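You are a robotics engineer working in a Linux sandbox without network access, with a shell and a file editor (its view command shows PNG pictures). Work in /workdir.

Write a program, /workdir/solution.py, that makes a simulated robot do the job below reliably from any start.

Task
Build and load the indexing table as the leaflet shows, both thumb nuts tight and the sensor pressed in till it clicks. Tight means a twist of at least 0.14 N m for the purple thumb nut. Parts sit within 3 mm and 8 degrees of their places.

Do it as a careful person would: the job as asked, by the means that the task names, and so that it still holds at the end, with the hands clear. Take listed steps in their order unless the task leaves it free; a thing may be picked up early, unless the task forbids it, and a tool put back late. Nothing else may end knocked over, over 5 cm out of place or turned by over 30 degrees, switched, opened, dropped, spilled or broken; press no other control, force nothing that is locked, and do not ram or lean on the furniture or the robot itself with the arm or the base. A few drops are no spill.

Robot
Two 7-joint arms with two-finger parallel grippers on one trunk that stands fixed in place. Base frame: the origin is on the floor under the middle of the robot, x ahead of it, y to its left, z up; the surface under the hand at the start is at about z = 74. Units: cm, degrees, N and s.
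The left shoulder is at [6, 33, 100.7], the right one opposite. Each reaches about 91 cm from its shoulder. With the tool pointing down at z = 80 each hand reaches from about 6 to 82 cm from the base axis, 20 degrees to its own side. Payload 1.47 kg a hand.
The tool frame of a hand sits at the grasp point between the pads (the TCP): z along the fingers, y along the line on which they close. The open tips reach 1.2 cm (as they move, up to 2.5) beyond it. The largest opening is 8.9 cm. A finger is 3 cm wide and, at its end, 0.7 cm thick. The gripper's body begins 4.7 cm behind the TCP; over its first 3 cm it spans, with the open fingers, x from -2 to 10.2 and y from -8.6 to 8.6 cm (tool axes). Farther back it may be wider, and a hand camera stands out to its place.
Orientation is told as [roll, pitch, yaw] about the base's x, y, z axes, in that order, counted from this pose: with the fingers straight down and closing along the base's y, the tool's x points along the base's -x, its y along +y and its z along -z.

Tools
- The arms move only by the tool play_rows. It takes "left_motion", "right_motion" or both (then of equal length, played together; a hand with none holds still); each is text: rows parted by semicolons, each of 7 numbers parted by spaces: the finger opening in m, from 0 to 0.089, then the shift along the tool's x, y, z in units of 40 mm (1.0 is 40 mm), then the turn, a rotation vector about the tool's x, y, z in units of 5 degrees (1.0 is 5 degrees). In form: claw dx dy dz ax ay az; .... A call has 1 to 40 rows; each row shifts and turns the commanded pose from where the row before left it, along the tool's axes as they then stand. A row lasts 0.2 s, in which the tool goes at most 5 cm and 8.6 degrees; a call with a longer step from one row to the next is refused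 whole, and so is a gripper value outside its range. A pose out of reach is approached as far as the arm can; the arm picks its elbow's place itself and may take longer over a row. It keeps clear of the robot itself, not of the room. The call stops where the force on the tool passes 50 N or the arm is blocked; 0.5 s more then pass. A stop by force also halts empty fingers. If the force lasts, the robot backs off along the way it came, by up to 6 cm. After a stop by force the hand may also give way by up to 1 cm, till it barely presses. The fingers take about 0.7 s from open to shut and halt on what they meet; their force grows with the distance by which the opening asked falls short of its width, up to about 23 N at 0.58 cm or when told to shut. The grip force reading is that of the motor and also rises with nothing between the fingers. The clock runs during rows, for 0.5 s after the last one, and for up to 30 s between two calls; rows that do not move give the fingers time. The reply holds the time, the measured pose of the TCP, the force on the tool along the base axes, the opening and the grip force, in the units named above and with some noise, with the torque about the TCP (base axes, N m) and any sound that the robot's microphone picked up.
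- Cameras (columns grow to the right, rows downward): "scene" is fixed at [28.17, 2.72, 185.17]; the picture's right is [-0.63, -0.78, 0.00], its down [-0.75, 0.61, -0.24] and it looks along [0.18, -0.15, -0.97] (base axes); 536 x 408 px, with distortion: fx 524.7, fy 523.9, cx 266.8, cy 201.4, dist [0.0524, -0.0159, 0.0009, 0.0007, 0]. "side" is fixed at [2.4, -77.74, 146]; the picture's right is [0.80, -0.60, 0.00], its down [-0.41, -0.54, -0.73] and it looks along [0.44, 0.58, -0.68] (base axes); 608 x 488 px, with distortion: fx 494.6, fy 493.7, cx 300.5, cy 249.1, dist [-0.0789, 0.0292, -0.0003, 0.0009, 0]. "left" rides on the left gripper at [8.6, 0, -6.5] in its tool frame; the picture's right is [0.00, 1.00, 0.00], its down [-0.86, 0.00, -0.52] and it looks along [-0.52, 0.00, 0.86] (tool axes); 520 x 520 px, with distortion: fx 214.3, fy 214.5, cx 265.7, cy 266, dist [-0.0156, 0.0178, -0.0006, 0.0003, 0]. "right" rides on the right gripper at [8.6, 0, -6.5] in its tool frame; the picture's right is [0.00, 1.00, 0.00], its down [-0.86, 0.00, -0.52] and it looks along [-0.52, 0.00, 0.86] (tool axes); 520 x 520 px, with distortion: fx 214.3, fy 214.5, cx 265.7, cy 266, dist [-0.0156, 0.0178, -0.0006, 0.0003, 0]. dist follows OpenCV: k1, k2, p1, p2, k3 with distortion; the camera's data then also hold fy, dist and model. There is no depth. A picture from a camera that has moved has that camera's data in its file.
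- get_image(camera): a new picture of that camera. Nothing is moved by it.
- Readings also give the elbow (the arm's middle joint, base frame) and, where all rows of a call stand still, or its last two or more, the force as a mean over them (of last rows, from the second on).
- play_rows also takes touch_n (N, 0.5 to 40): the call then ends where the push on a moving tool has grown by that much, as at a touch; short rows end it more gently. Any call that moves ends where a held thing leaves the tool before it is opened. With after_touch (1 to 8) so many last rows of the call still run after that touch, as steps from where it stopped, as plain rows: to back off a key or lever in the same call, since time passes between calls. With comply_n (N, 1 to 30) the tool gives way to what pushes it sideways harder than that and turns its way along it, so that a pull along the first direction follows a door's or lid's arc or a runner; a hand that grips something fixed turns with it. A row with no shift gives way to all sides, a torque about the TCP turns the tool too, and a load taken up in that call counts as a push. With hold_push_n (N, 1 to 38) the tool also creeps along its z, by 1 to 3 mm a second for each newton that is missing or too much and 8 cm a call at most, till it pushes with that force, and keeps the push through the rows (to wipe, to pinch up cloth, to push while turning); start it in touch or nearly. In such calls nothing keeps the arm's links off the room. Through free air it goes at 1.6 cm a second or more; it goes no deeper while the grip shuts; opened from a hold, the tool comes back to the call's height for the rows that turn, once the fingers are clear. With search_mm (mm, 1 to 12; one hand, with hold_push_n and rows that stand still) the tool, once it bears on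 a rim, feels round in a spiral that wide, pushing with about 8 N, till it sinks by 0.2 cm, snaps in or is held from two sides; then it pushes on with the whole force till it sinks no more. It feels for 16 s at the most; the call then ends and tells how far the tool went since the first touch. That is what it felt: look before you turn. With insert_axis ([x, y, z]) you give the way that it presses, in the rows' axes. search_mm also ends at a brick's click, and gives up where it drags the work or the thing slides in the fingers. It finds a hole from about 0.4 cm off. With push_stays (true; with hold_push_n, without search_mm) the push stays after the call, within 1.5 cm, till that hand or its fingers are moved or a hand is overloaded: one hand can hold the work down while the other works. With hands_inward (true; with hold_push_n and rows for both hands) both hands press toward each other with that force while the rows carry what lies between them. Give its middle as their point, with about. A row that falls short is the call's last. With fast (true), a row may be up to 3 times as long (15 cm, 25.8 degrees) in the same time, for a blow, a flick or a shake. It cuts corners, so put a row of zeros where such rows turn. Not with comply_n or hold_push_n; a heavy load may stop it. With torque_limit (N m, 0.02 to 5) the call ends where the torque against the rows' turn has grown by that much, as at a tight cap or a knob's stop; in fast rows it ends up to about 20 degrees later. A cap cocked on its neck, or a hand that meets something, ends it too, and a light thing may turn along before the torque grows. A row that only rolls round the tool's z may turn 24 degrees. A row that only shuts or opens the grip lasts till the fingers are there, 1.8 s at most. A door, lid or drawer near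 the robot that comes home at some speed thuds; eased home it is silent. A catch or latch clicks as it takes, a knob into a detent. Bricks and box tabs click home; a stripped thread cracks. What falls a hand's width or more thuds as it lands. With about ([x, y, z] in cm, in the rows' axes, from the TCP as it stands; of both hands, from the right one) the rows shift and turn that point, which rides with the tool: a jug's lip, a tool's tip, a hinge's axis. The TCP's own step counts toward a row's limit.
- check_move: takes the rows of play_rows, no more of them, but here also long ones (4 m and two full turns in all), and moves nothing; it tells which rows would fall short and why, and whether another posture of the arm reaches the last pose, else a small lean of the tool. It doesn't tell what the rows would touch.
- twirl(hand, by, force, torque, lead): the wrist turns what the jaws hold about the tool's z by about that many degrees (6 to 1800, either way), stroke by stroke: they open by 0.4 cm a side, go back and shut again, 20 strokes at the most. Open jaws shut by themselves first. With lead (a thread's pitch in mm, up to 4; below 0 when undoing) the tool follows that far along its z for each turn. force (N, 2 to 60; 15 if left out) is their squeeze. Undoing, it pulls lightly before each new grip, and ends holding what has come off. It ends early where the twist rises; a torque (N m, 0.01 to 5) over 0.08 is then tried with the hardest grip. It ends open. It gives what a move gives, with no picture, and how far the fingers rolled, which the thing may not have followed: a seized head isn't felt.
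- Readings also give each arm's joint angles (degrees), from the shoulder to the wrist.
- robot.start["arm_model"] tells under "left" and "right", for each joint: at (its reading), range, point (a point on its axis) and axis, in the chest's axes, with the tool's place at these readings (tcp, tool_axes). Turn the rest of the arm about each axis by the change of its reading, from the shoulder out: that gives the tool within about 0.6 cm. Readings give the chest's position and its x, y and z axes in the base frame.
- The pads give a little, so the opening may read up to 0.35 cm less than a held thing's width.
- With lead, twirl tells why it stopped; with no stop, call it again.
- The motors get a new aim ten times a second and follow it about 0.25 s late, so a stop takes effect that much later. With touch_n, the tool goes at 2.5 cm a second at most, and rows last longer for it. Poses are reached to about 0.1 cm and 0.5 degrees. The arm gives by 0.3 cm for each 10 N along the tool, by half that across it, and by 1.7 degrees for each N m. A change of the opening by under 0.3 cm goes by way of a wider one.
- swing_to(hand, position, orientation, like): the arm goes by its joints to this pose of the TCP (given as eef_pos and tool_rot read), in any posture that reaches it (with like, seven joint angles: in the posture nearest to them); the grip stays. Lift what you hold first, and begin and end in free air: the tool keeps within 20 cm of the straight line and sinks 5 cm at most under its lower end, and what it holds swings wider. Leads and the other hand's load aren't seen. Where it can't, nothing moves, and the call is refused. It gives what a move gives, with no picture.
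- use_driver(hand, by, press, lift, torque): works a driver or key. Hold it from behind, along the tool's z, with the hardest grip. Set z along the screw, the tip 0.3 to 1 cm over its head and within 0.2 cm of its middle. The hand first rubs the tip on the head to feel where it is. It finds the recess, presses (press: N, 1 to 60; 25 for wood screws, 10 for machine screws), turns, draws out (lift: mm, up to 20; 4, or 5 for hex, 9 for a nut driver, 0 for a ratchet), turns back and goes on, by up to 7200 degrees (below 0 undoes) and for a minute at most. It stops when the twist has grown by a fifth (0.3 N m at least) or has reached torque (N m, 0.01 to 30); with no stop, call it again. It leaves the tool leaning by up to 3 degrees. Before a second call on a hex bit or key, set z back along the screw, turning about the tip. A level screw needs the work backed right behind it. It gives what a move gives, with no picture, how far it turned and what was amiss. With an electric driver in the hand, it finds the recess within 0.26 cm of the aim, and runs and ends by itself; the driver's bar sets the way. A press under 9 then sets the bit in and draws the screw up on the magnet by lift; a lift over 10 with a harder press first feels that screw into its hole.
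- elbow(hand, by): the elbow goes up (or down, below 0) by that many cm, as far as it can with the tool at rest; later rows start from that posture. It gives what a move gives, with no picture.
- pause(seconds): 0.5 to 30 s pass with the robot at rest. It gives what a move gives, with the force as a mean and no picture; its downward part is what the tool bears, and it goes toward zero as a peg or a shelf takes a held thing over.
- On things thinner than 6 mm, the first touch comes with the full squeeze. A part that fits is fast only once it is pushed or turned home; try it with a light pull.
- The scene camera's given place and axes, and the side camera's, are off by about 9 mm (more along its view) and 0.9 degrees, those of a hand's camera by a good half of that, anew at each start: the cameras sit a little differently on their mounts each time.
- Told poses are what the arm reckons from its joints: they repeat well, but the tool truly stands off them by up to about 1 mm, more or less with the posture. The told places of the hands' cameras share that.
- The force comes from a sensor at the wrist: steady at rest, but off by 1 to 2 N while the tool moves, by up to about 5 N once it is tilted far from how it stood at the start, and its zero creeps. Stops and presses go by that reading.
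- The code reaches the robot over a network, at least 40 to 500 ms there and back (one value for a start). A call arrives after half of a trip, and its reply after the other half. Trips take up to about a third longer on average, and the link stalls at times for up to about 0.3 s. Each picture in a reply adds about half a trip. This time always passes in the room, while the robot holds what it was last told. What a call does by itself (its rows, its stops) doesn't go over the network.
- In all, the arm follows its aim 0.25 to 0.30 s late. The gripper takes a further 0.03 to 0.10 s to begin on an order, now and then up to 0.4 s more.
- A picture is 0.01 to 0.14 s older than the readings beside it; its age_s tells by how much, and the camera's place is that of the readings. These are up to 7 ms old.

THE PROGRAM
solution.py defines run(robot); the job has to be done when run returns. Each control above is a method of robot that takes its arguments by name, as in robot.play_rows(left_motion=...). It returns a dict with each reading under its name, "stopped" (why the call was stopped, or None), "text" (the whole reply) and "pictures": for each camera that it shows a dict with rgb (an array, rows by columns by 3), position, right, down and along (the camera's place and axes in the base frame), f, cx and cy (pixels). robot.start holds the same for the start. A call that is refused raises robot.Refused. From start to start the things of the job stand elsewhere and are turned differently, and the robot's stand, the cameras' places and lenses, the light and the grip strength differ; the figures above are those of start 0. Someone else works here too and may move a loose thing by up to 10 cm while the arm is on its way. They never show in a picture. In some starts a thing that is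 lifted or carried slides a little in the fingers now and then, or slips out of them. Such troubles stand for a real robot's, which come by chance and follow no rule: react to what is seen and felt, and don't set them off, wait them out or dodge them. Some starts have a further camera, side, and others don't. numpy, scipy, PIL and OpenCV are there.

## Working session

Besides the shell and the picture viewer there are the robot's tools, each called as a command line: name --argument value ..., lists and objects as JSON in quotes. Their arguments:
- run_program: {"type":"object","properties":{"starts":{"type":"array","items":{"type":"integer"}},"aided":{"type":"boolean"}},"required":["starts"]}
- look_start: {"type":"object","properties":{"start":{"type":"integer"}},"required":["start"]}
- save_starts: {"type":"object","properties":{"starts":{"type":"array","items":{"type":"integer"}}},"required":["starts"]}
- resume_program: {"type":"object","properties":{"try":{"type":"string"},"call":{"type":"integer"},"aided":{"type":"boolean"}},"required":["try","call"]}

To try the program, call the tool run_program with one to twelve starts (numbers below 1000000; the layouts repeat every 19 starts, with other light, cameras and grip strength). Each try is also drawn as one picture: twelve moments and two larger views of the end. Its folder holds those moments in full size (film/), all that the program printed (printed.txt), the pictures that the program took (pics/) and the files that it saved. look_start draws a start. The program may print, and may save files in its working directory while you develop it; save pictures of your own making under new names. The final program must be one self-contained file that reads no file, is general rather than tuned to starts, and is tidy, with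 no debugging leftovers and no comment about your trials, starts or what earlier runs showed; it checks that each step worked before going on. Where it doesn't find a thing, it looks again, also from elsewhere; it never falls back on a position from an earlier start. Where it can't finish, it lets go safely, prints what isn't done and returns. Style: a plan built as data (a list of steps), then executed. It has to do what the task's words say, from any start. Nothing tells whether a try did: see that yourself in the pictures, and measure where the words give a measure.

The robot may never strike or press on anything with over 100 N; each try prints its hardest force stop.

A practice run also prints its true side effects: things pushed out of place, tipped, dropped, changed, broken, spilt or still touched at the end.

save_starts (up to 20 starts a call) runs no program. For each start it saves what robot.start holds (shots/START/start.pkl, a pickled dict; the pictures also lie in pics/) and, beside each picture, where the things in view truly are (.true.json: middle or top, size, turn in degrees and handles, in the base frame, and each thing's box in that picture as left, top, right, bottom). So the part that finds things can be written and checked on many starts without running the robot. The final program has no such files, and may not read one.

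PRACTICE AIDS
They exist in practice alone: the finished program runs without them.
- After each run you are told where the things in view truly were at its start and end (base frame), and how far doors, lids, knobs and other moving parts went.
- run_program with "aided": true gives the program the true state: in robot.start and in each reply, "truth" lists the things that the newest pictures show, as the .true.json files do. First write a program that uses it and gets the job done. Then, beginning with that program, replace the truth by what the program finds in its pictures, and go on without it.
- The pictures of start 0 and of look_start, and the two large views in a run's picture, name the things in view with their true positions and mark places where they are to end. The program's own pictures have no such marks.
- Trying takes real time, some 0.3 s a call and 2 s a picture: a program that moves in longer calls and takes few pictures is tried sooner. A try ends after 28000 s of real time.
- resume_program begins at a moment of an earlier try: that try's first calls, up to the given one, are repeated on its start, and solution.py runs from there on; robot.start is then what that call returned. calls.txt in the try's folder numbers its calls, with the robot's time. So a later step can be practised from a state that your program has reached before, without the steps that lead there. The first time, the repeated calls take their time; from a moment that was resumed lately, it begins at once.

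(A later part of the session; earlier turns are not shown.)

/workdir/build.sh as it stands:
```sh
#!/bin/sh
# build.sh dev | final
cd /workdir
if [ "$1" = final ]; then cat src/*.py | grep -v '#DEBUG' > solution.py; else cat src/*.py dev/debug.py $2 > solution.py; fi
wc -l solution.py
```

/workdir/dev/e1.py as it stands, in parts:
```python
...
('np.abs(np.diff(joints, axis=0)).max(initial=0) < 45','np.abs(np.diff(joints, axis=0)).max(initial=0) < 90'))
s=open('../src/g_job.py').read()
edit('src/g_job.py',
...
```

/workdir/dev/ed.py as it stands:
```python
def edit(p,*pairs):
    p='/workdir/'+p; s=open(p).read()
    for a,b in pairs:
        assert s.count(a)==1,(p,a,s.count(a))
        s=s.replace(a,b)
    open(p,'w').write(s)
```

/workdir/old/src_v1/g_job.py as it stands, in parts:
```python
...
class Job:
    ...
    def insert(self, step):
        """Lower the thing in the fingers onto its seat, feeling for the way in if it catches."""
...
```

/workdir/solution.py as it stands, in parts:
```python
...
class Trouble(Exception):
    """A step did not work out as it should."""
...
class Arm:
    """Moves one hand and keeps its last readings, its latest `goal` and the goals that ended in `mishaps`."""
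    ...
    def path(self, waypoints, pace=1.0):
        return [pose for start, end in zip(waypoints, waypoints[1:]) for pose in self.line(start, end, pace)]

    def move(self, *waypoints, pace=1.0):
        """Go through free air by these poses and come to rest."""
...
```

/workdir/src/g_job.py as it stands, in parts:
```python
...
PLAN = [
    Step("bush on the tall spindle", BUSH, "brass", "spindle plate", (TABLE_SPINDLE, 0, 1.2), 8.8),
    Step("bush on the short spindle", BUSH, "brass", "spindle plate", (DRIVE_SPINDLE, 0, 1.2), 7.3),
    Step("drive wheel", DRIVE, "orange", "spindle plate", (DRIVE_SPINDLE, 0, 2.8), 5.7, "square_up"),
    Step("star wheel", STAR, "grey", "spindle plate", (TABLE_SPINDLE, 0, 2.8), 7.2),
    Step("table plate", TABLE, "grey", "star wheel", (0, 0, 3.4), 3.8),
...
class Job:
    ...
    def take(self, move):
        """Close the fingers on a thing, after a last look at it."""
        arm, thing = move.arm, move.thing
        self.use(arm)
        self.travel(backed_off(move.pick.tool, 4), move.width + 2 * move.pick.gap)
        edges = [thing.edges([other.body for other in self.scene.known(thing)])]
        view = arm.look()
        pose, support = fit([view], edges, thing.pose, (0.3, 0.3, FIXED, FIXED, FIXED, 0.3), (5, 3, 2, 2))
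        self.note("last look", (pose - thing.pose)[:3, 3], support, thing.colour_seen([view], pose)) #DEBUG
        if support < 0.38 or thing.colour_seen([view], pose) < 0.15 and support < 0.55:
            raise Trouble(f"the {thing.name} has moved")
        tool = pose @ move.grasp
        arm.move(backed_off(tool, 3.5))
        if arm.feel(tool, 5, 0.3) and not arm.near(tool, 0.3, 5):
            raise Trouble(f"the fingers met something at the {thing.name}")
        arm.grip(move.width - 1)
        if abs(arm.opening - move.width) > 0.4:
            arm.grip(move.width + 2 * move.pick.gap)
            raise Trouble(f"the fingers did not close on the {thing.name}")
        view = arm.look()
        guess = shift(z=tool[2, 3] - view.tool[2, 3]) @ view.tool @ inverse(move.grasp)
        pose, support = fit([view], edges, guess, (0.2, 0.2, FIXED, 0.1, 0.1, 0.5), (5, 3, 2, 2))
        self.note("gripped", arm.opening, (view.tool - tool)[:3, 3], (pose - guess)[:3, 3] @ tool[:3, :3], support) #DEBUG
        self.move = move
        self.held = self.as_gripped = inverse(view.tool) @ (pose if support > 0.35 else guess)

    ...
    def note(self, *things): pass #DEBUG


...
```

run_program --starts '[67,62,61]' --aided true

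```text
start 67: the program ran to its end; ended at 1831 s after 543 calls; force stops 0; side effects: none; picture: runs/023_start67/film.png
truly, at the start (base frame, cm): spindle plate middle [52.8, -7.3, 80.2], turned -90.0 degrees; brass bush middle [37.5, 7.0, 76.0], turned 30.0 degrees; brass bush middle [42.1, 17.1, 76.0], turned 87.0 degrees; orange drive wheel middle [55.5, 24.7, 77.4], turned -75.0 degrees; white star wheel middle [38.4, 28.5, 77.3], turned -97.0 degrees; round table plate middle [60.3, -39.5, 76.5], turned -57.0 degrees; blue nest cup middle [64.0, -8.3, 76.3], turned -64.0 degrees; blue nest cup middle [54.1, -26.5, 76.3], turned -30.0 degrees; blue nest cup middle [36.9, -12.6, 76.3], turned 6.0 degrees; blue nest cup middle [34.6, -27.3, 76.3], turned 57.0 degrees; red test slug middle [35.6, -49.7, 75.2], turned -169.0 degrees; black test slug middle [34.9, -40.8, 76.4], turned -12.0 degrees; yellow test slug middle [38.7, -1.7, 76.4], turned -29.0 degrees; purple thumb nut middle [51.1, 10.8, 75.9], turned -34.0 degrees; purple thumb nut middle [65.9, 0.7, 75.2], turned 43.0 degrees; green-headed sensor middle [64.4, -16.0, 79.8], turned 48.0 degrees
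truly, at the end (base frame, cm): spindle plate middle [52.9, -7.2, 80.2], turned -90.0 degrees; brass bush middle [52.8, -13.3, 77.2], turned -106.0 degrees; brass bush middle [52.9, -4.8, 77.2], turned -1.0 degrees; orange drive wheel middle [52.8, -14.4, 80.2], turned -91.0 degrees; white star wheel middle [52.9, -4.8, 80.1], turned 180.0 degrees; round table plate middle [52.9, -4.8, 82.7], turned 1.0 degrees; blue nest cup middle [52.8, -0.7, 82.6], turned -78.0 degrees; blue nest cup middle [53.0, -9.0, 82.6], turned 59.0 degrees; blue nest cup middle [57.1, -4.8, 82.6], turned 7.0 degrees; blue nest cup middle [48.7, -4.9, 82.6], turned 103.0 degrees; red test slug middle [52.8, -0.7, 83.8], turned -140.0 degrees; black test slug middle [48.8, -4.9, 83.8], turned 50.0 degrees; yellow test slug middle [57.1, -4.8, 83.8], turned -168.0 degrees; purple thumb nut middle [52.9, -4.8, 84.8], turned -72.0 degrees; purple thumb nut middle [52.8, -13.3, 83.3], turned 157.0 degrees; green-headed sensor middle [53.1, 3.9, 81.0], turned -90.0 degrees
inject drive wheel -9
The indexing table is built and loaded.
179 pictures 2429 s

start 62: the program ran to its end; ended at 1641 s after 495 calls; force stops 0; side effects: none; picture: runs/023_start62/film.png
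truly, at the start (base frame, cm): spindle plate middle [49.1, 0.0, 80.2], turned 97.0 degrees; brass bush middle [40.4, 27.2, 76.0], turned 4.0 degrees; brass bush middle [34.8, -10.4, 76.0], turned 8.0 degrees; orange drive wheel middle [52.4, 35.7, 77.4], turned -144.0 degrees; white star wheel middle [32.8, 39.0, 77.3], turned 12.0 degrees; round table plate middle [47.9, -34.4, 76.5], turned 18.0 degrees; blue nest cup middle [29.0, -2.0, 76.3], turned 179.0 degrees; blue nest cup middle [34.5, -36.6, 76.3], turned -107.0 degrees; blue nest cup middle [25.3, -24.8, 76.3], turned -3.0 degrees; blue nest cup middle [26.7, -15.3, 76.3], turned 85.0 degrees; red test slug middle [30.6, -27.4, 76.4], turned -117.0 degrees; black test slug middle [37.8, -20.1, 76.4], turned -103.0 degrees; yellow test slug middle [34.1, -1.5, 76.4], turned -167.0 degrees; purple thumb nut middle [28.6, -7.4, 75.9], turned 40.0 degrees; purple thumb nut middle [30.9, 27.7, 75.9], turned 86.0 degrees; green-headed sensor middle [43.2, -17.8, 79.8], turned 53.0 degrees
truly, at the end (base frame, cm): spindle plate middle [49.1, 0.0, 80.2], turned 97.0 degrees; brass bush middle [49.4, -2.4, 77.2], turned -134.0 degrees; brass bush middle [48.3, 6.1, 77.2], turned -21.0 degrees; orange drive wheel middle [48.3, 7.1, 80.2], turned 97.0 degrees; white star wheel middle [49.4, -2.4, 80.1], turned 98.0 degrees; round table plate middle [49.4, -2.4, 82.7], turned 8.0 degrees; blue nest cup middle [53.6, -1.8, 82.6], turned 172.0 degrees; blue nest cup middle [50.0, -6.6, 82.6], turned 101.0 degrees; blue nest cup middle [45.3, -3.0, 82.6], turned -30.0 degrees; blue nest cup middle [48.9, 1.7, 82.6], turned 52.0 degrees; red test slug middle [50.0, -6.6, 83.8], turned -108.0 degrees; black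 test slug middle [53.5, -1.8, 83.8], turned 49.0 degrees; yellow test slug middle [45.3, -3.0, 83.8], turned -159.0 degrees; purple thumb nut middle [48.3, 6.1, 83.3], turned 97.0 degrees; purple thumb nut middle [49.4, -2.4, 84.8], turned -125.0 degrees; green-headed sensor middle [50.3, -11.0, 81.0], turned 97.0 degrees
inject drive wheel -9
The indexing table is built and loaded.
155 pictures 2228 s

start 61: the program ran to its end; ended at 1745 s after 513 calls; force stops 0; side effects: none; picture: runs/023_start61/film.png
truly, at the start (base frame, cm): spindle plate middle [47.3, -6.4, 80.2], turned -90.0 degrees; brass bush middle [60.4, -21.3, 74.8], turned -59.0 degrees; brass bush middle [31.3, -11.2, 76.0], turned -20.0 degrees; orange drive wheel middle [57.7, 29.1, 77.4], turned 65.0 degrees; white star wheel middle [32.6, 32.4, 77.3], turned 3.0 degrees; round table plate middle [57.0, -43.3, 76.5], turned -21.0 degrees; blue nest cup middle [32.0, -49.4, 75.1], turned 98.0 degrees; blue nest cup middle [48.1, -25.1, 76.3], turned 76.0 degrees; blue nest cup middle [32.5, -40.4, 76.3], turned 46.0 degrees; blue nest cup middle [29.9, -30.3, 76.3], turned 41.0 degrees; red test slug middle [39.4, -50.7, 75.5], turned -3.0 degrees; black test slug middle [44.2, -33.1, 76.4], turned -135.0 degrees; yellow test slug middle [33.2, -6.1, 76.4], turned 139.0 degrees; purple thumb nut middle [32.7, -0.1, 75.9], turned -118.0 degrees; purple thumb nut middle [29.6, 9.4, 75.9], turned 32.0 degrees; green-headed sensor middle [36.6, -17.8, 79.8], turned 44.0 degrees
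truly, at the end (base frame, cm): spindle plate middle [47.3, -6.4, 80.2], turned -90.0 degrees; brass bush middle [47.3, -12.5, 77.2], turned 79.0 degrees; brass bush middle [47.3, -4.0, 77.2], turned 10.0 degrees; orange drive wheel middle [47.4, -13.5, 80.2], turned -89.0 degrees; white star wheel middle [47.3, -3.9, 80.1], turned -91.0 degrees; round table plate middle [47.4, -3.9, 82.7], turned -89.0 degrees; blue nest cup middle [47.3, 0.3, 82.6], turned 92.0 degrees; blue nest cup middle [43.2, -4.0, 82.6], turned 33.0 degrees; blue nest cup middle [51.6, -3.9, 82.6], turned 36.0 degrees; blue nest cup middle [47.4, -8.1, 82.6], turned 116.0 degrees; red test slug middle [47.3, 0.3, 83.8], turned -133.0 degrees; black test slug middle [43.3, -4.0, 83.8], turned 145.0 degrees; yellow test slug middle [51.6, -4.0, 83.8], turned 21.0 degrees; purple thumb nut middle [47.3, -4.0, 84.8], turned 157.0 degrees; purple thumb nut middle [47.3, -12.5, 83.3], turned 120.0 degrees; green-headed sensor middle [47.5, 4.7, 81.0], turned -90.0 degrees
inject drive wheel -9
The indexing table is built and loaded.
165 pictures 2251 s
```

```bash
cd /workdir && python - <<'E'
import sys,re; sys.path.insert(0,'dev')
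from ed import edit
edit('src/g_job.py',('''        self.move = move
        self.held =''','''        self.move, thing.finished = move, False
        self.held ='''))
E
cp -r src old/src_v4; ./build.sh final; cp solution.py old/final_v4.py
cat > dev/drops.py <<'E'

# fault injection: some parts are dropped on the way to their seats
_rng = np.random.default_rng(); _drop = {PLAN[i].name for i in _rng.choice(15, 5, replace=False)}
_play = Arm.play
def _pl(arm, poses, **options):
    job = _JOB[0]
    if job.move and job.move.final and job.move.thing.name in _drop and sys._getframe(2).f_code.co_name == "travel" and len(poses) > 8:
        _drop.remove(job.move.thing.name); cut = max(int(len(poses) * _rng.uniform(0.1, 0.6)), 1)
        _play(arm, poses[:cut]); arm.claw = job.move.width + 1.5; _play(arm, poses[cut:cut + 4])
        job.note("DROP", (arm.pose @ job.held)[:3, 3])
        raise Trouble("slipped (injected)")
    return _play(arm, poses, **options)
Arm.play = _pl
E
./build.sh dev dev/drops.py
```

```text
1809 solution.py
1879 solution.py
```

run_program --starts '[57,62,71,73,74,61]' --aided true

```text
start 57: the program ran to its end; ended at 781 s after 246 calls; force stops 0; side effects: none; picture: runs/024_start57/film.png
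truly, at the start (base frame, cm): spindle plate middle [52.3, -11.4, 80.2], turned -90.0 degrees; brass bush middle [33.6, -3.7, 76.0], turned 148.0 degrees; brass bush middle [66.3, -3.1, 74.8], turned -159.0 degrees; orange drive wheel middle [61.1, 13.5, 77.4], turned -160.0 degrees; white star wheel middle [41.7, 27.7, 77.3], turned 167.0 degrees; round table plate middle [48.9, -41.4, 76.5], turned 39.0 degrees; blue nest cup middle [65.8, -29.8, 75.6], turned -168.0 degrees; blue nest cup middle [38.2, -15.8, 76.3], turned -123.0 degrees; blue nest cup middle [66.3, -24.2, 75.1], turned 15.0 degrees; blue nest cup middle [36.5, -23.2, 76.3], turned -100.0 degrees; red test slug middle [33.4, -45.2, 76.4], turned -117.0 degrees; black test slug middle [34.6, -55.0, 75.5], turned -176.0 degrees; yellow test slug middle [34.9, -36.8, 76.4], turned 51.0 degrees; purple thumb nut middle [35.8, 10.9, 75.9], turned -114.0 degrees; purple thumb nut middle [39.1, 0.8, 75.9], turned -75.0 degrees; green-headed sensor middle [66.5, -38.8, 78.6], turned -120.0 degrees
truly, at the end (base frame, cm): spindle plate middle [52.3, -11.4, 80.2], turned -90.0 degrees; brass bush middle [52.3, -17.4, 77.2], turned 133.0 degrees; brass bush middle [52.3, -9.0, 77.2], turned -74.0 degrees; orange drive wheel middle [52.3, -18.5, 80.2], turned -90.0 degrees; white star wheel middle [52.3, -8.9, 80.1], turned -180.0 degrees; round table plate middle [52.3, -8.9, 82.7], turned 0.0 degrees; blue nest cup middle [65.8, -30.0, 75.5], turned -164.0 degrees; blue nest cup middle [38.2, -15.8, 76.3], turned -123.0 degrees; blue nest cup middle [66.3, -24.2, 75.1], turned 15.0 degrees; blue nest cup middle [36.5, -23.2, 76.3], turned -100.0 degrees; red test slug middle [33.4, -45.2, 76.4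], turned -117.0 degrees; black test slug middle [34.6, -55.0, 75.5], turned -176.0 degrees; yellow test slug middle [34.9, -36.8, 76.4], turned 51.0 degrees; purple thumb nut middle [35.8, 10.9, 75.9], turned -114.0 degrees; purple thumb nut middle [19.2, 3.7, 5.8], turned -33.0 degrees; green-headed sensor middle [66.5, -38.8, 78.6], turned -120.0 degrees
Mishap with the nut on the tall spindle: slipped (injected).
Stopped: the nut on the tall spindle was not found. Not done: nut on the tall spindle, nut on the short spindle, cup by the sensor, cup at the back, cup by the label, cup by the drive wheel, red slug, black slug, yellow slug, sensor.
83 pictures 864 s

start 62: the program ran to its end; ended at 2502 s after 815 calls; force stops 0; side effects: none; picture: runs/024_start62/film.png
truly, at the start (base frame, cm): spindle plate middle [49.1, 0.0, 80.2], turned 97.0 degrees; brass bush middle [40.4, 27.2, 76.0], turned 4.0 degrees; brass bush middle [34.8, -10.4, 76.0], turned 8.0 degrees; orange drive wheel middle [52.4, 35.7, 77.4], turned -144.0 degrees; white star wheel middle [32.8, 39.0, 77.3], turned 12.0 degrees; round table plate middle [47.9, -34.4, 76.5], turned 18.0 degrees; blue nest cup middle [29.0, -2.0, 76.3], turned 179.0 degrees; blue nest cup middle [34.5, -36.6, 76.3], turned -107.0 degrees; blue nest cup middle [25.3, -24.8, 76.3], turned -3.0 degrees; blue nest cup middle [26.7, -15.3, 76.3], turned 85.0 degrees; red test slug middle [30.6, -27.4, 76.4], turned -117.0 degrees; black test slug middle [37.8, -20.1, 76.4], turned -103.0 degrees; yellow test slug middle [34.1, -1.5, 76.4], turned -167.0 degrees; purple thumb nut middle [28.6, -7.4, 75.9], turned 40.0 degrees; purple thumb nut middle [30.9, 27.7, 75.9], turned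 86.0 degrees; green-headed sensor middle [43.2, -17.8, 79.8], turned 53.0 degrees
truly, at the end (base frame, cm): spindle plate middle [49.1, 0.0, 80.2], turned 97.0 degrees; brass bush middle [48.3, 6.0, 77.2], turned 119.0 degrees; brass bush middle [49.4, -2.4, 77.2], turned -80.0 degrees; orange drive wheel middle [48.2, 7.1, 80.2], turned 98.0 degrees; white star wheel middle [49.4, -2.4, 80.1], turned -173.0 degrees; round table plate middle [49.4, -2.4, 82.7], turned 6.0 degrees; blue nest cup middle [53.6, -1.9, 82.6], turned 29.0 degrees; blue nest cup middle [49.8, -6.5, 82.6], turned 101.0 degrees; blue nest cup middle [45.2, -2.9, 82.6], turned -17.0 degrees; blue nest cup middle [49.0, 1.8, 82.6], turned -124.0 degrees; red test slug middle [49.9, -6.5, 83.8], turned 69.0 degrees; black test slug middle [53.6, -2.0, 83.8], turned 47.0 degrees; yellow test slug middle [45.3, -2.9, 83.8], turned 130.0 degrees; purple thumb nut middle [48.3, 6.0, 83.3], turned 95.0 degrees; purple thumb nut middle [49.4, -2.4, 84.8], turned -155.0 degrees; green-headed sensor middle [36.3, 23.5, 76.3], turned 2.0 degrees
Mishap with the drive wheel: slipped (injected).
Mishap with the cup by the sensor: slipped (injected).
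Mishap with the cup by the drive wheel: slipped (injected).
Mishap with the yellow slug: slipped (injected).
Mishap with the sensor: slipped (injected).
Stopped: slipped (injected). Not done: sensor.
228 pictures 2410 s

start 71: the program ran to its end; ended at 2263 s after 657 calls; force stops 0; side effects: ix driver was dropped, not set down; ix table was dropped, not set down; ix star was dropped, not set down; picture: runs/024_start71/film.png
truly, at the start (base frame, cm): spindle plate middle [52.2, -13.2, 80.2], turned -89.0 degrees; brass bush middle [66.2, -16.4, 75.0], turned 93.0 degrees; brass bush middle [40.0, -7.4, 76.0], turned -94.0 degrees; orange drive wheel middle [58.8, 25.0, 77.4], turned 177.0 degrees; white star wheel middle [43.1, 18.7, 77.3], turned -54.0 degrees; round table plate middle [65.1, -45.0, 76.5], turned -97.0 degrees; blue nest cup middle [53.9, -51.7, 76.3], turned 176.0 degrees; blue nest cup middle [36.7, -40.5, 76.3], turned -179.0 degrees; blue nest cup middle [36.0, -19.7, 76.3], turned 86.0 degrees; blue nest cup middle [34.2, -12.1, 76.3], turned -122.0 degrees; red test slug middle [36.5, -50.8, 76.4], turned 29.0 degrees; black test slug middle [37.8, -34.5, 76.4], turned -9.0 degrees; yellow test slug middle [35.1, -26.3, 76.4], turned -148.0 degrees; purple thumb nut middle [41.0, -17.8, 75.9], turned -150.0 degrees; purple thumb nut middle [63.4, -9.2, 75.9], turned 137.0 degrees; green-headed sensor middle [67.8, -2.2, 78.2], turned 93.0 degrees
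truly, at the end (base frame, cm): spindle plate middle [52.2, -13.2, 80.2], turned -89.0 degrees; brass bush middle [52.4, -19.3, 77.2], turned 35.0 degrees; brass bush middle [52.2, -10.8, 77.2], turned 93.0 degrees; orange drive wheel middle [52.4, -20.4, 80.2], turned -89.0 degrees; white star wheel middle [52.2, -10.8, 80.1], turned 180.0 degrees; round table plate middle [52.2, -10.8, 82.7], turned 2.0 degrees; blue nest cup middle [52.0, -6.6, 82.6], turned 137.0 degrees; blue nest cup middle [56.4, -10.7, 82.6], turned 150.0 degrees; blue nest cup middle [48.0, -11.0, 82.6], turned 39.0 degrees; blue nest cup middle [52.4, -15.0, 82.6], turned -111.0 degrees; red test slug middle [52.1, -6.7, 83.8], turned -145.0 degrees; black test slug middle [48.1, -11.0, 83.8], turned -34.0 degrees; yellow test slug middle [56.5, -10.7, 83.8], turned -131.0 degrees; purple thumb nut middle [52.2, -10.8, 84.8], turned -172.0 degrees; purple thumb nut middle [52.3, -19.3, 83.3], turned -148.0 degrees; green-headed sensor middle [52.2, -2.1, 81.0], turned -89.0 degrees
Mishap with the bush on the short spindle: slipped (injected).
Mishap with the drive wheel: slipped (injected).
Mishap with the star wheel: slipped (injected).
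Mishap with the table plate: slipped (injected).
Mishap with the yellow slug: slipped (injected).
The indexing table is built and loaded.
207 pictures 2261 s

start 73: the program ran to its end; ended at 2420 s after 706 calls; force stops 0; side effects: none; picture: runs/024_start73/film.png
truly, at the start (base frame, cm): spindle plate middle [47.7, -19.2, 80.2], turned -90.0 degrees; brass bush middle [61.0, -25.2, 74.8], turned 150.0 degrees; brass bush middle [61.7, -0.9, 75.0], turned 89.0 degrees; orange drive wheel middle [53.7, 12.8, 77.4], turned -154.0 degrees; white star wheel middle [39.1, 17.8, 77.3], turned 163.0 degrees; round table plate middle [53.8, -52.2, 76.5], turned 98.0 degrees; blue nest cup middle [58.0, -38.2, 76.3], turned 0.0 degrees; blue nest cup middle [58.5, -32.2, 76.3], turned -91.0 degrees; blue nest cup middle [34.7, -48.1, 76.3], turned 30.0 degrees; blue nest cup middle [34.5, -24.2, 76.3], turned 173.0 degrees; red test slug middle [37.2, -38.6, 76.4], turned -9.0 degrees; black test slug middle [31.5, -30.0, 76.4], turned 107.0 degrees; yellow test slug middle [28.6, -18.0, 76.4], turned 173.0 degrees; purple thumb nut middle [59.7, -9.6, 75.9], turned -35.0 degrees; purple thumb nut middle [37.6, -0.7, 75.9], turned -30.0 degrees; green-headed sensor middle [47.5, -42.2, 79.8], turned 77.0 degrees
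truly, at the end (base frame, cm): spindle plate middle [47.7, -19.2, 80.2], turned -90.0 degrees; brass bush middle [47.7, -16.8, 77.2], turned 19.0 degrees; brass bush middle [47.6, -25.4, 77.2], turned 91.0 degrees; orange drive wheel middle [47.7, -26.3, 80.2], turned -90.0 degrees; white star wheel middle [47.7, -16.8, 80.1], turned -90.0 degrees; round table plate middle [47.7, -16.7, 82.7], turned -1.0 degrees; blue nest cup middle [47.6, -20.9, 82.6], turned 114.0 degrees; blue nest cup middle [43.6, -16.7, 82.6], turned -57.0 degrees; blue nest cup middle [47.8, -12.6, 82.6], turned 23.0 degrees; blue nest cup middle [51.9, -16.8, 82.6], turned 35.0 degrees; red test slug middle [47.8, -12.6, 83.8], turned 147.0 degrees; black test slug middle [43.6, -16.7, 83.8], turned -8.0 degrees; yellow test slug middle [51.9, -16.8, 83.8], turned 38.0 degrees; purple thumb nut middle [47.7, -16.8, 84.8], turned -164.0 degrees; purple thumb nut middle [47.6, -25.3, 83.3], turned 24.0 degrees; green-headed sensor middle [51.4, -31.1, 77.5], turned 52.0 degrees
Mishap with the bush on the tall spindle: the bush on the tall spindle has moved.
Mishap with the bush on the tall spindle: slipped (injected).
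Mishap with the drive wheel: slipped (injected).
Mishap with the cup by the label: slipped (injected).
Mishap with the red slug: slipped (injected).
Mishap with the sensor: slipped (injected).
Mishap with the sensor: neither hand can get at the sensor.
Mishap with the sensor: neither hand can get at the sensor.
Mishap with the sensor: neither hand can get at the sensor.
Mishap with the sensor: neither hand can get at the sensor.
Mishap with the sensor: neither hand can get at the sensor.
Mishap with the sensor: neither hand can get at the sensor.
Mishap with the sensor: neither hand can get at the sensor.
Mishap with the sensor: neither hand can get at the sensor.
Mishap with the sensor: neither hand can get at the sensor.
Mishap with the sensor: neither hand can get at the sensor.
Mishap with the sensor: neither hand can get at the sensor.
Stopped: neither hand can get at the sensor. Not done: sensor.
231 pictures 2430 s

start 74: the program ran to its end; ended at 2281 s after 563 calls; force stops 0; side effects: none; picture: runs/024_start74/film.png
truly, at the start (base frame, cm): spindle plate middle [46.9, 1.4, 80.2], turned -90.0 degrees; brass bush middle [34.9, -0.3, 76.0], turned -161.0 degrees; brass bush middle [29.8, 1.2, 76.0], turned -143.0 degrees; orange drive wheel middle [55.0, 28.7, 77.4], turned 12.0 degrees; white star wheel middle [33.6, 35.9, 77.3], turned 30.0 degrees; round table plate middle [57.7, -35.6, 76.5], turned 60.0 degrees; blue nest cup middle [56.7, -20.5, 76.3], turned 163.0 degrees; blue nest cup middle [37.4, -38.8, 76.3], turned 64.0 degrees; blue nest cup middle [31.9, -8.8, 76.3], turned -110.0 degrees; blue nest cup middle [36.4, -20.1, 76.3], turned -157.0 degrees; red test slug middle [27.6, -30.5, 76.4], turned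 -81.0 degrees; black test slug middle [46.7, -21.6, 76.4], turned -151.0 degrees; yellow test slug middle [60.5, -14.5, 75.7], turned 123.0 degrees; purple thumb nut middle [31.4, 7.8, 75.9], turned -61.0 degrees; purple thumb nut middle [28.8, 25.0, 75.9], turned 36.0 degrees; green-headed sensor middle [45.0, -43.8, 75.1], turned -138.0 degrees
truly, at the end (base frame, cm): spindle plate middle [46.8, 1.4, 80.2], turned -90.0 degrees; brass bush middle [46.9, 3.9, 77.2], turned 150.0 degrees; brass bush middle [46.8, -4.6, 77.2], turned 127.0 degrees; orange drive wheel middle [46.4, -3.7, 80.2], turned 118.0 degrees; white star wheel middle [46.9, 3.8, 80.1], turned 2.0 degrees; round table plate middle [46.9, 3.8, 82.7], turned -88.0 degrees; blue nest cup middle [56.7, -20.5, 76.3], turned 163.0 degrees; blue nest cup middle [37.4, -38.8, 76.3], turned 64.0 degrees; blue nest cup middle [31.9, -8.8, 76.3], turned -110.0 degrees; blue nest cup middle [36.4, -20.1, 76.3], turned -157.0 degrees; red test slug middle [27.6, -30.5, 76.4], turned -81.0 degrees; black test slug middle [46.7, -21.6, 76.4], turned -151.0 degrees; yellow test slug middle [60.7, -14.5, 75.7], turned 122.0 degrees; purple thumb nut middle [46.8, 3.8, 84.8], turned -109.0 degrees; purple thumb nut middle [46.9, -4.7, 83.2], turned 48.0 degrees; green-headed sensor middle [45.0, -43.8, 75.1], turned -95.0 degrees
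Mishap with the bush on the short spindle: slipped (injected).
Mishap with the nut on the tall spindle: slipped (injected).
Mishap with the nut on the short spindle: slipped (injected).
Mishap with the nut on the short spindle: the nut on the short spindle does not get tight.
Mishap with the nut on the short spindle: the nut on the short spindle does not get tight.
Mishap with the nut on the short spindle: the nut on the short spindle does not get tight.
Mishap with the nut on the short spindle: the nut on the short spindle does not get tight.
Mishap with the nut on the short spindle: the nut on the short spindle does not get tight.
Stopped: the nut on the short spindle does not get tight. Not done: nut on the short spindle, cup by the sensor, cup at the back, cup by the label, cup by the drive wheel, red slug, black slug, yellow slug, sensor.
167 pictures 2464 s

start 61: the program ran to its end; ended at 2175 s after 682 calls; force stops 0; side effects: none; picture: runs/024_start61/film.png
truly, at the start (base frame, cm): spindle plate middle [47.3, -6.4, 80.2], turned -90.0 degrees; brass bush middle [60.4, -21.3, 74.8], turned -59.0 degrees; brass bush middle [31.3, -11.2, 76.0], turned -20.0 degrees; orange drive wheel middle [57.7, 29.1, 77.4], turned 65.0 degrees; white star wheel middle [32.6, 32.4, 77.3], turned 3.0 degrees; round table plate middle [57.0, -43.3, 76.5], turned -21.0 degrees; blue nest cup middle [32.0, -49.4, 75.1], turned 98.0 degrees; blue nest cup middle [48.1, -25.1, 76.3], turned 76.0 degrees; blue nest cup middle [32.5, -40.4, 76.3], turned 46.0 degrees; blue nest cup middle [29.9, -30.3, 76.3], turned 41.0 degrees; red test slug middle [39.4, -50.7, 75.5], turned -3.0 degrees; black test slug middle [44.2, -33.1, 76.4], turned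 -135.0 degrees; yellow test slug middle [33.2, -6.1, 76.4], turned 139.0 degrees; purple thumb nut middle [32.7, -0.1, 75.9], turned -118.0 degrees; purple thumb nut middle [29.6, 9.4, 75.9], turned 32.0 degrees; green-headed sensor middle [36.6, -17.8, 79.8], turned 44.0 degrees
truly, at the end (base frame, cm): spindle plate middle [47.3, -6.4, 80.2], turned -90.0 degrees; brass bush middle [47.3, -12.5, 77.2], turned -70.0 degrees; brass bush middle [47.3, -4.0, 77.2], turned -46.0 degrees; orange drive wheel middle [47.3, -13.5, 80.2], turned -90.0 degrees; white star wheel middle [47.3, -3.9, 80.1], turned -90.0 degrees; round table plate middle [47.3, -4.0, 82.7], turned -90.0 degrees; blue nest cup middle [47.4, 0.2, 82.6], turned -51.0 degrees; blue nest cup middle [43.2, -3.9, 82.6], turned -103.0 degrees; blue nest cup middle [51.6, -4.0, 82.6], turned -88.0 degrees; blue nest cup middle [47.4, -8.1, 82.6], turned 118.0 degrees; red test slug middle [47.4, 0.1, 83.8], turned 121.0 degrees; black test slug middle [43.2, -3.9, 83.8], turned 67.0 degrees; yellow test slug middle [51.6, -3.9, 83.8], turned 39.0 degrees; purple thumb nut middle [47.3, -4.0, 84.8], turned 104.0 degrees; purple thumb nut middle [47.3, -12.5, 83.3], turned 107.0 degrees; green-headed sensor middle [47.4, 4.7, 81.0], turned -90.0 degrees
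Mishap with the nut on the tall spindle: the nut on the tall spindle has moved.
Mishap with the cup by the sensor: slipped (injected).
Mishap with the cup at the back: slipped (injected).
Mishap with the cup by the label: slipped (injected).
Mishap with the red slug: slipped (injected).
Mishap with the sensor: slipped (injected).
The indexing table is built and loaded.
211 pictures 2161 s
```

```bash
cd /workdir; ls; cat build.sh; wc -l src/*.py; ls runs | tail -20
```

```text
build.sh
dev
old
pics
runs
shots
solution.py
src
start0
#!/bin/sh
# build.sh dev | final
cd /workdir
if [ "$1" = final ]; then cat src/*.py | grep -v '#DEBUG' > solution.py; else cat src/*.py dev/debug.py $2 > solution.py; fi
wc -l solution.py
  204 src/a_geometry.py
   91 src/b_parts.py
  314 src/c_vision.py
  259 src/d_scene.py
  191 src/e_arm.py
  250 src/f_planning.py
  519 src/g_job.py
 1828 total
021_start67
021_start68
021_start69
021_start70
021_start71
021_start73
021_start74
022_start62
022_start65
022_start67
022_start70
023_start61
023_start62
023_start67
024_start57
024_start61
024_start62
024_start71
024_start73
024_start74
```

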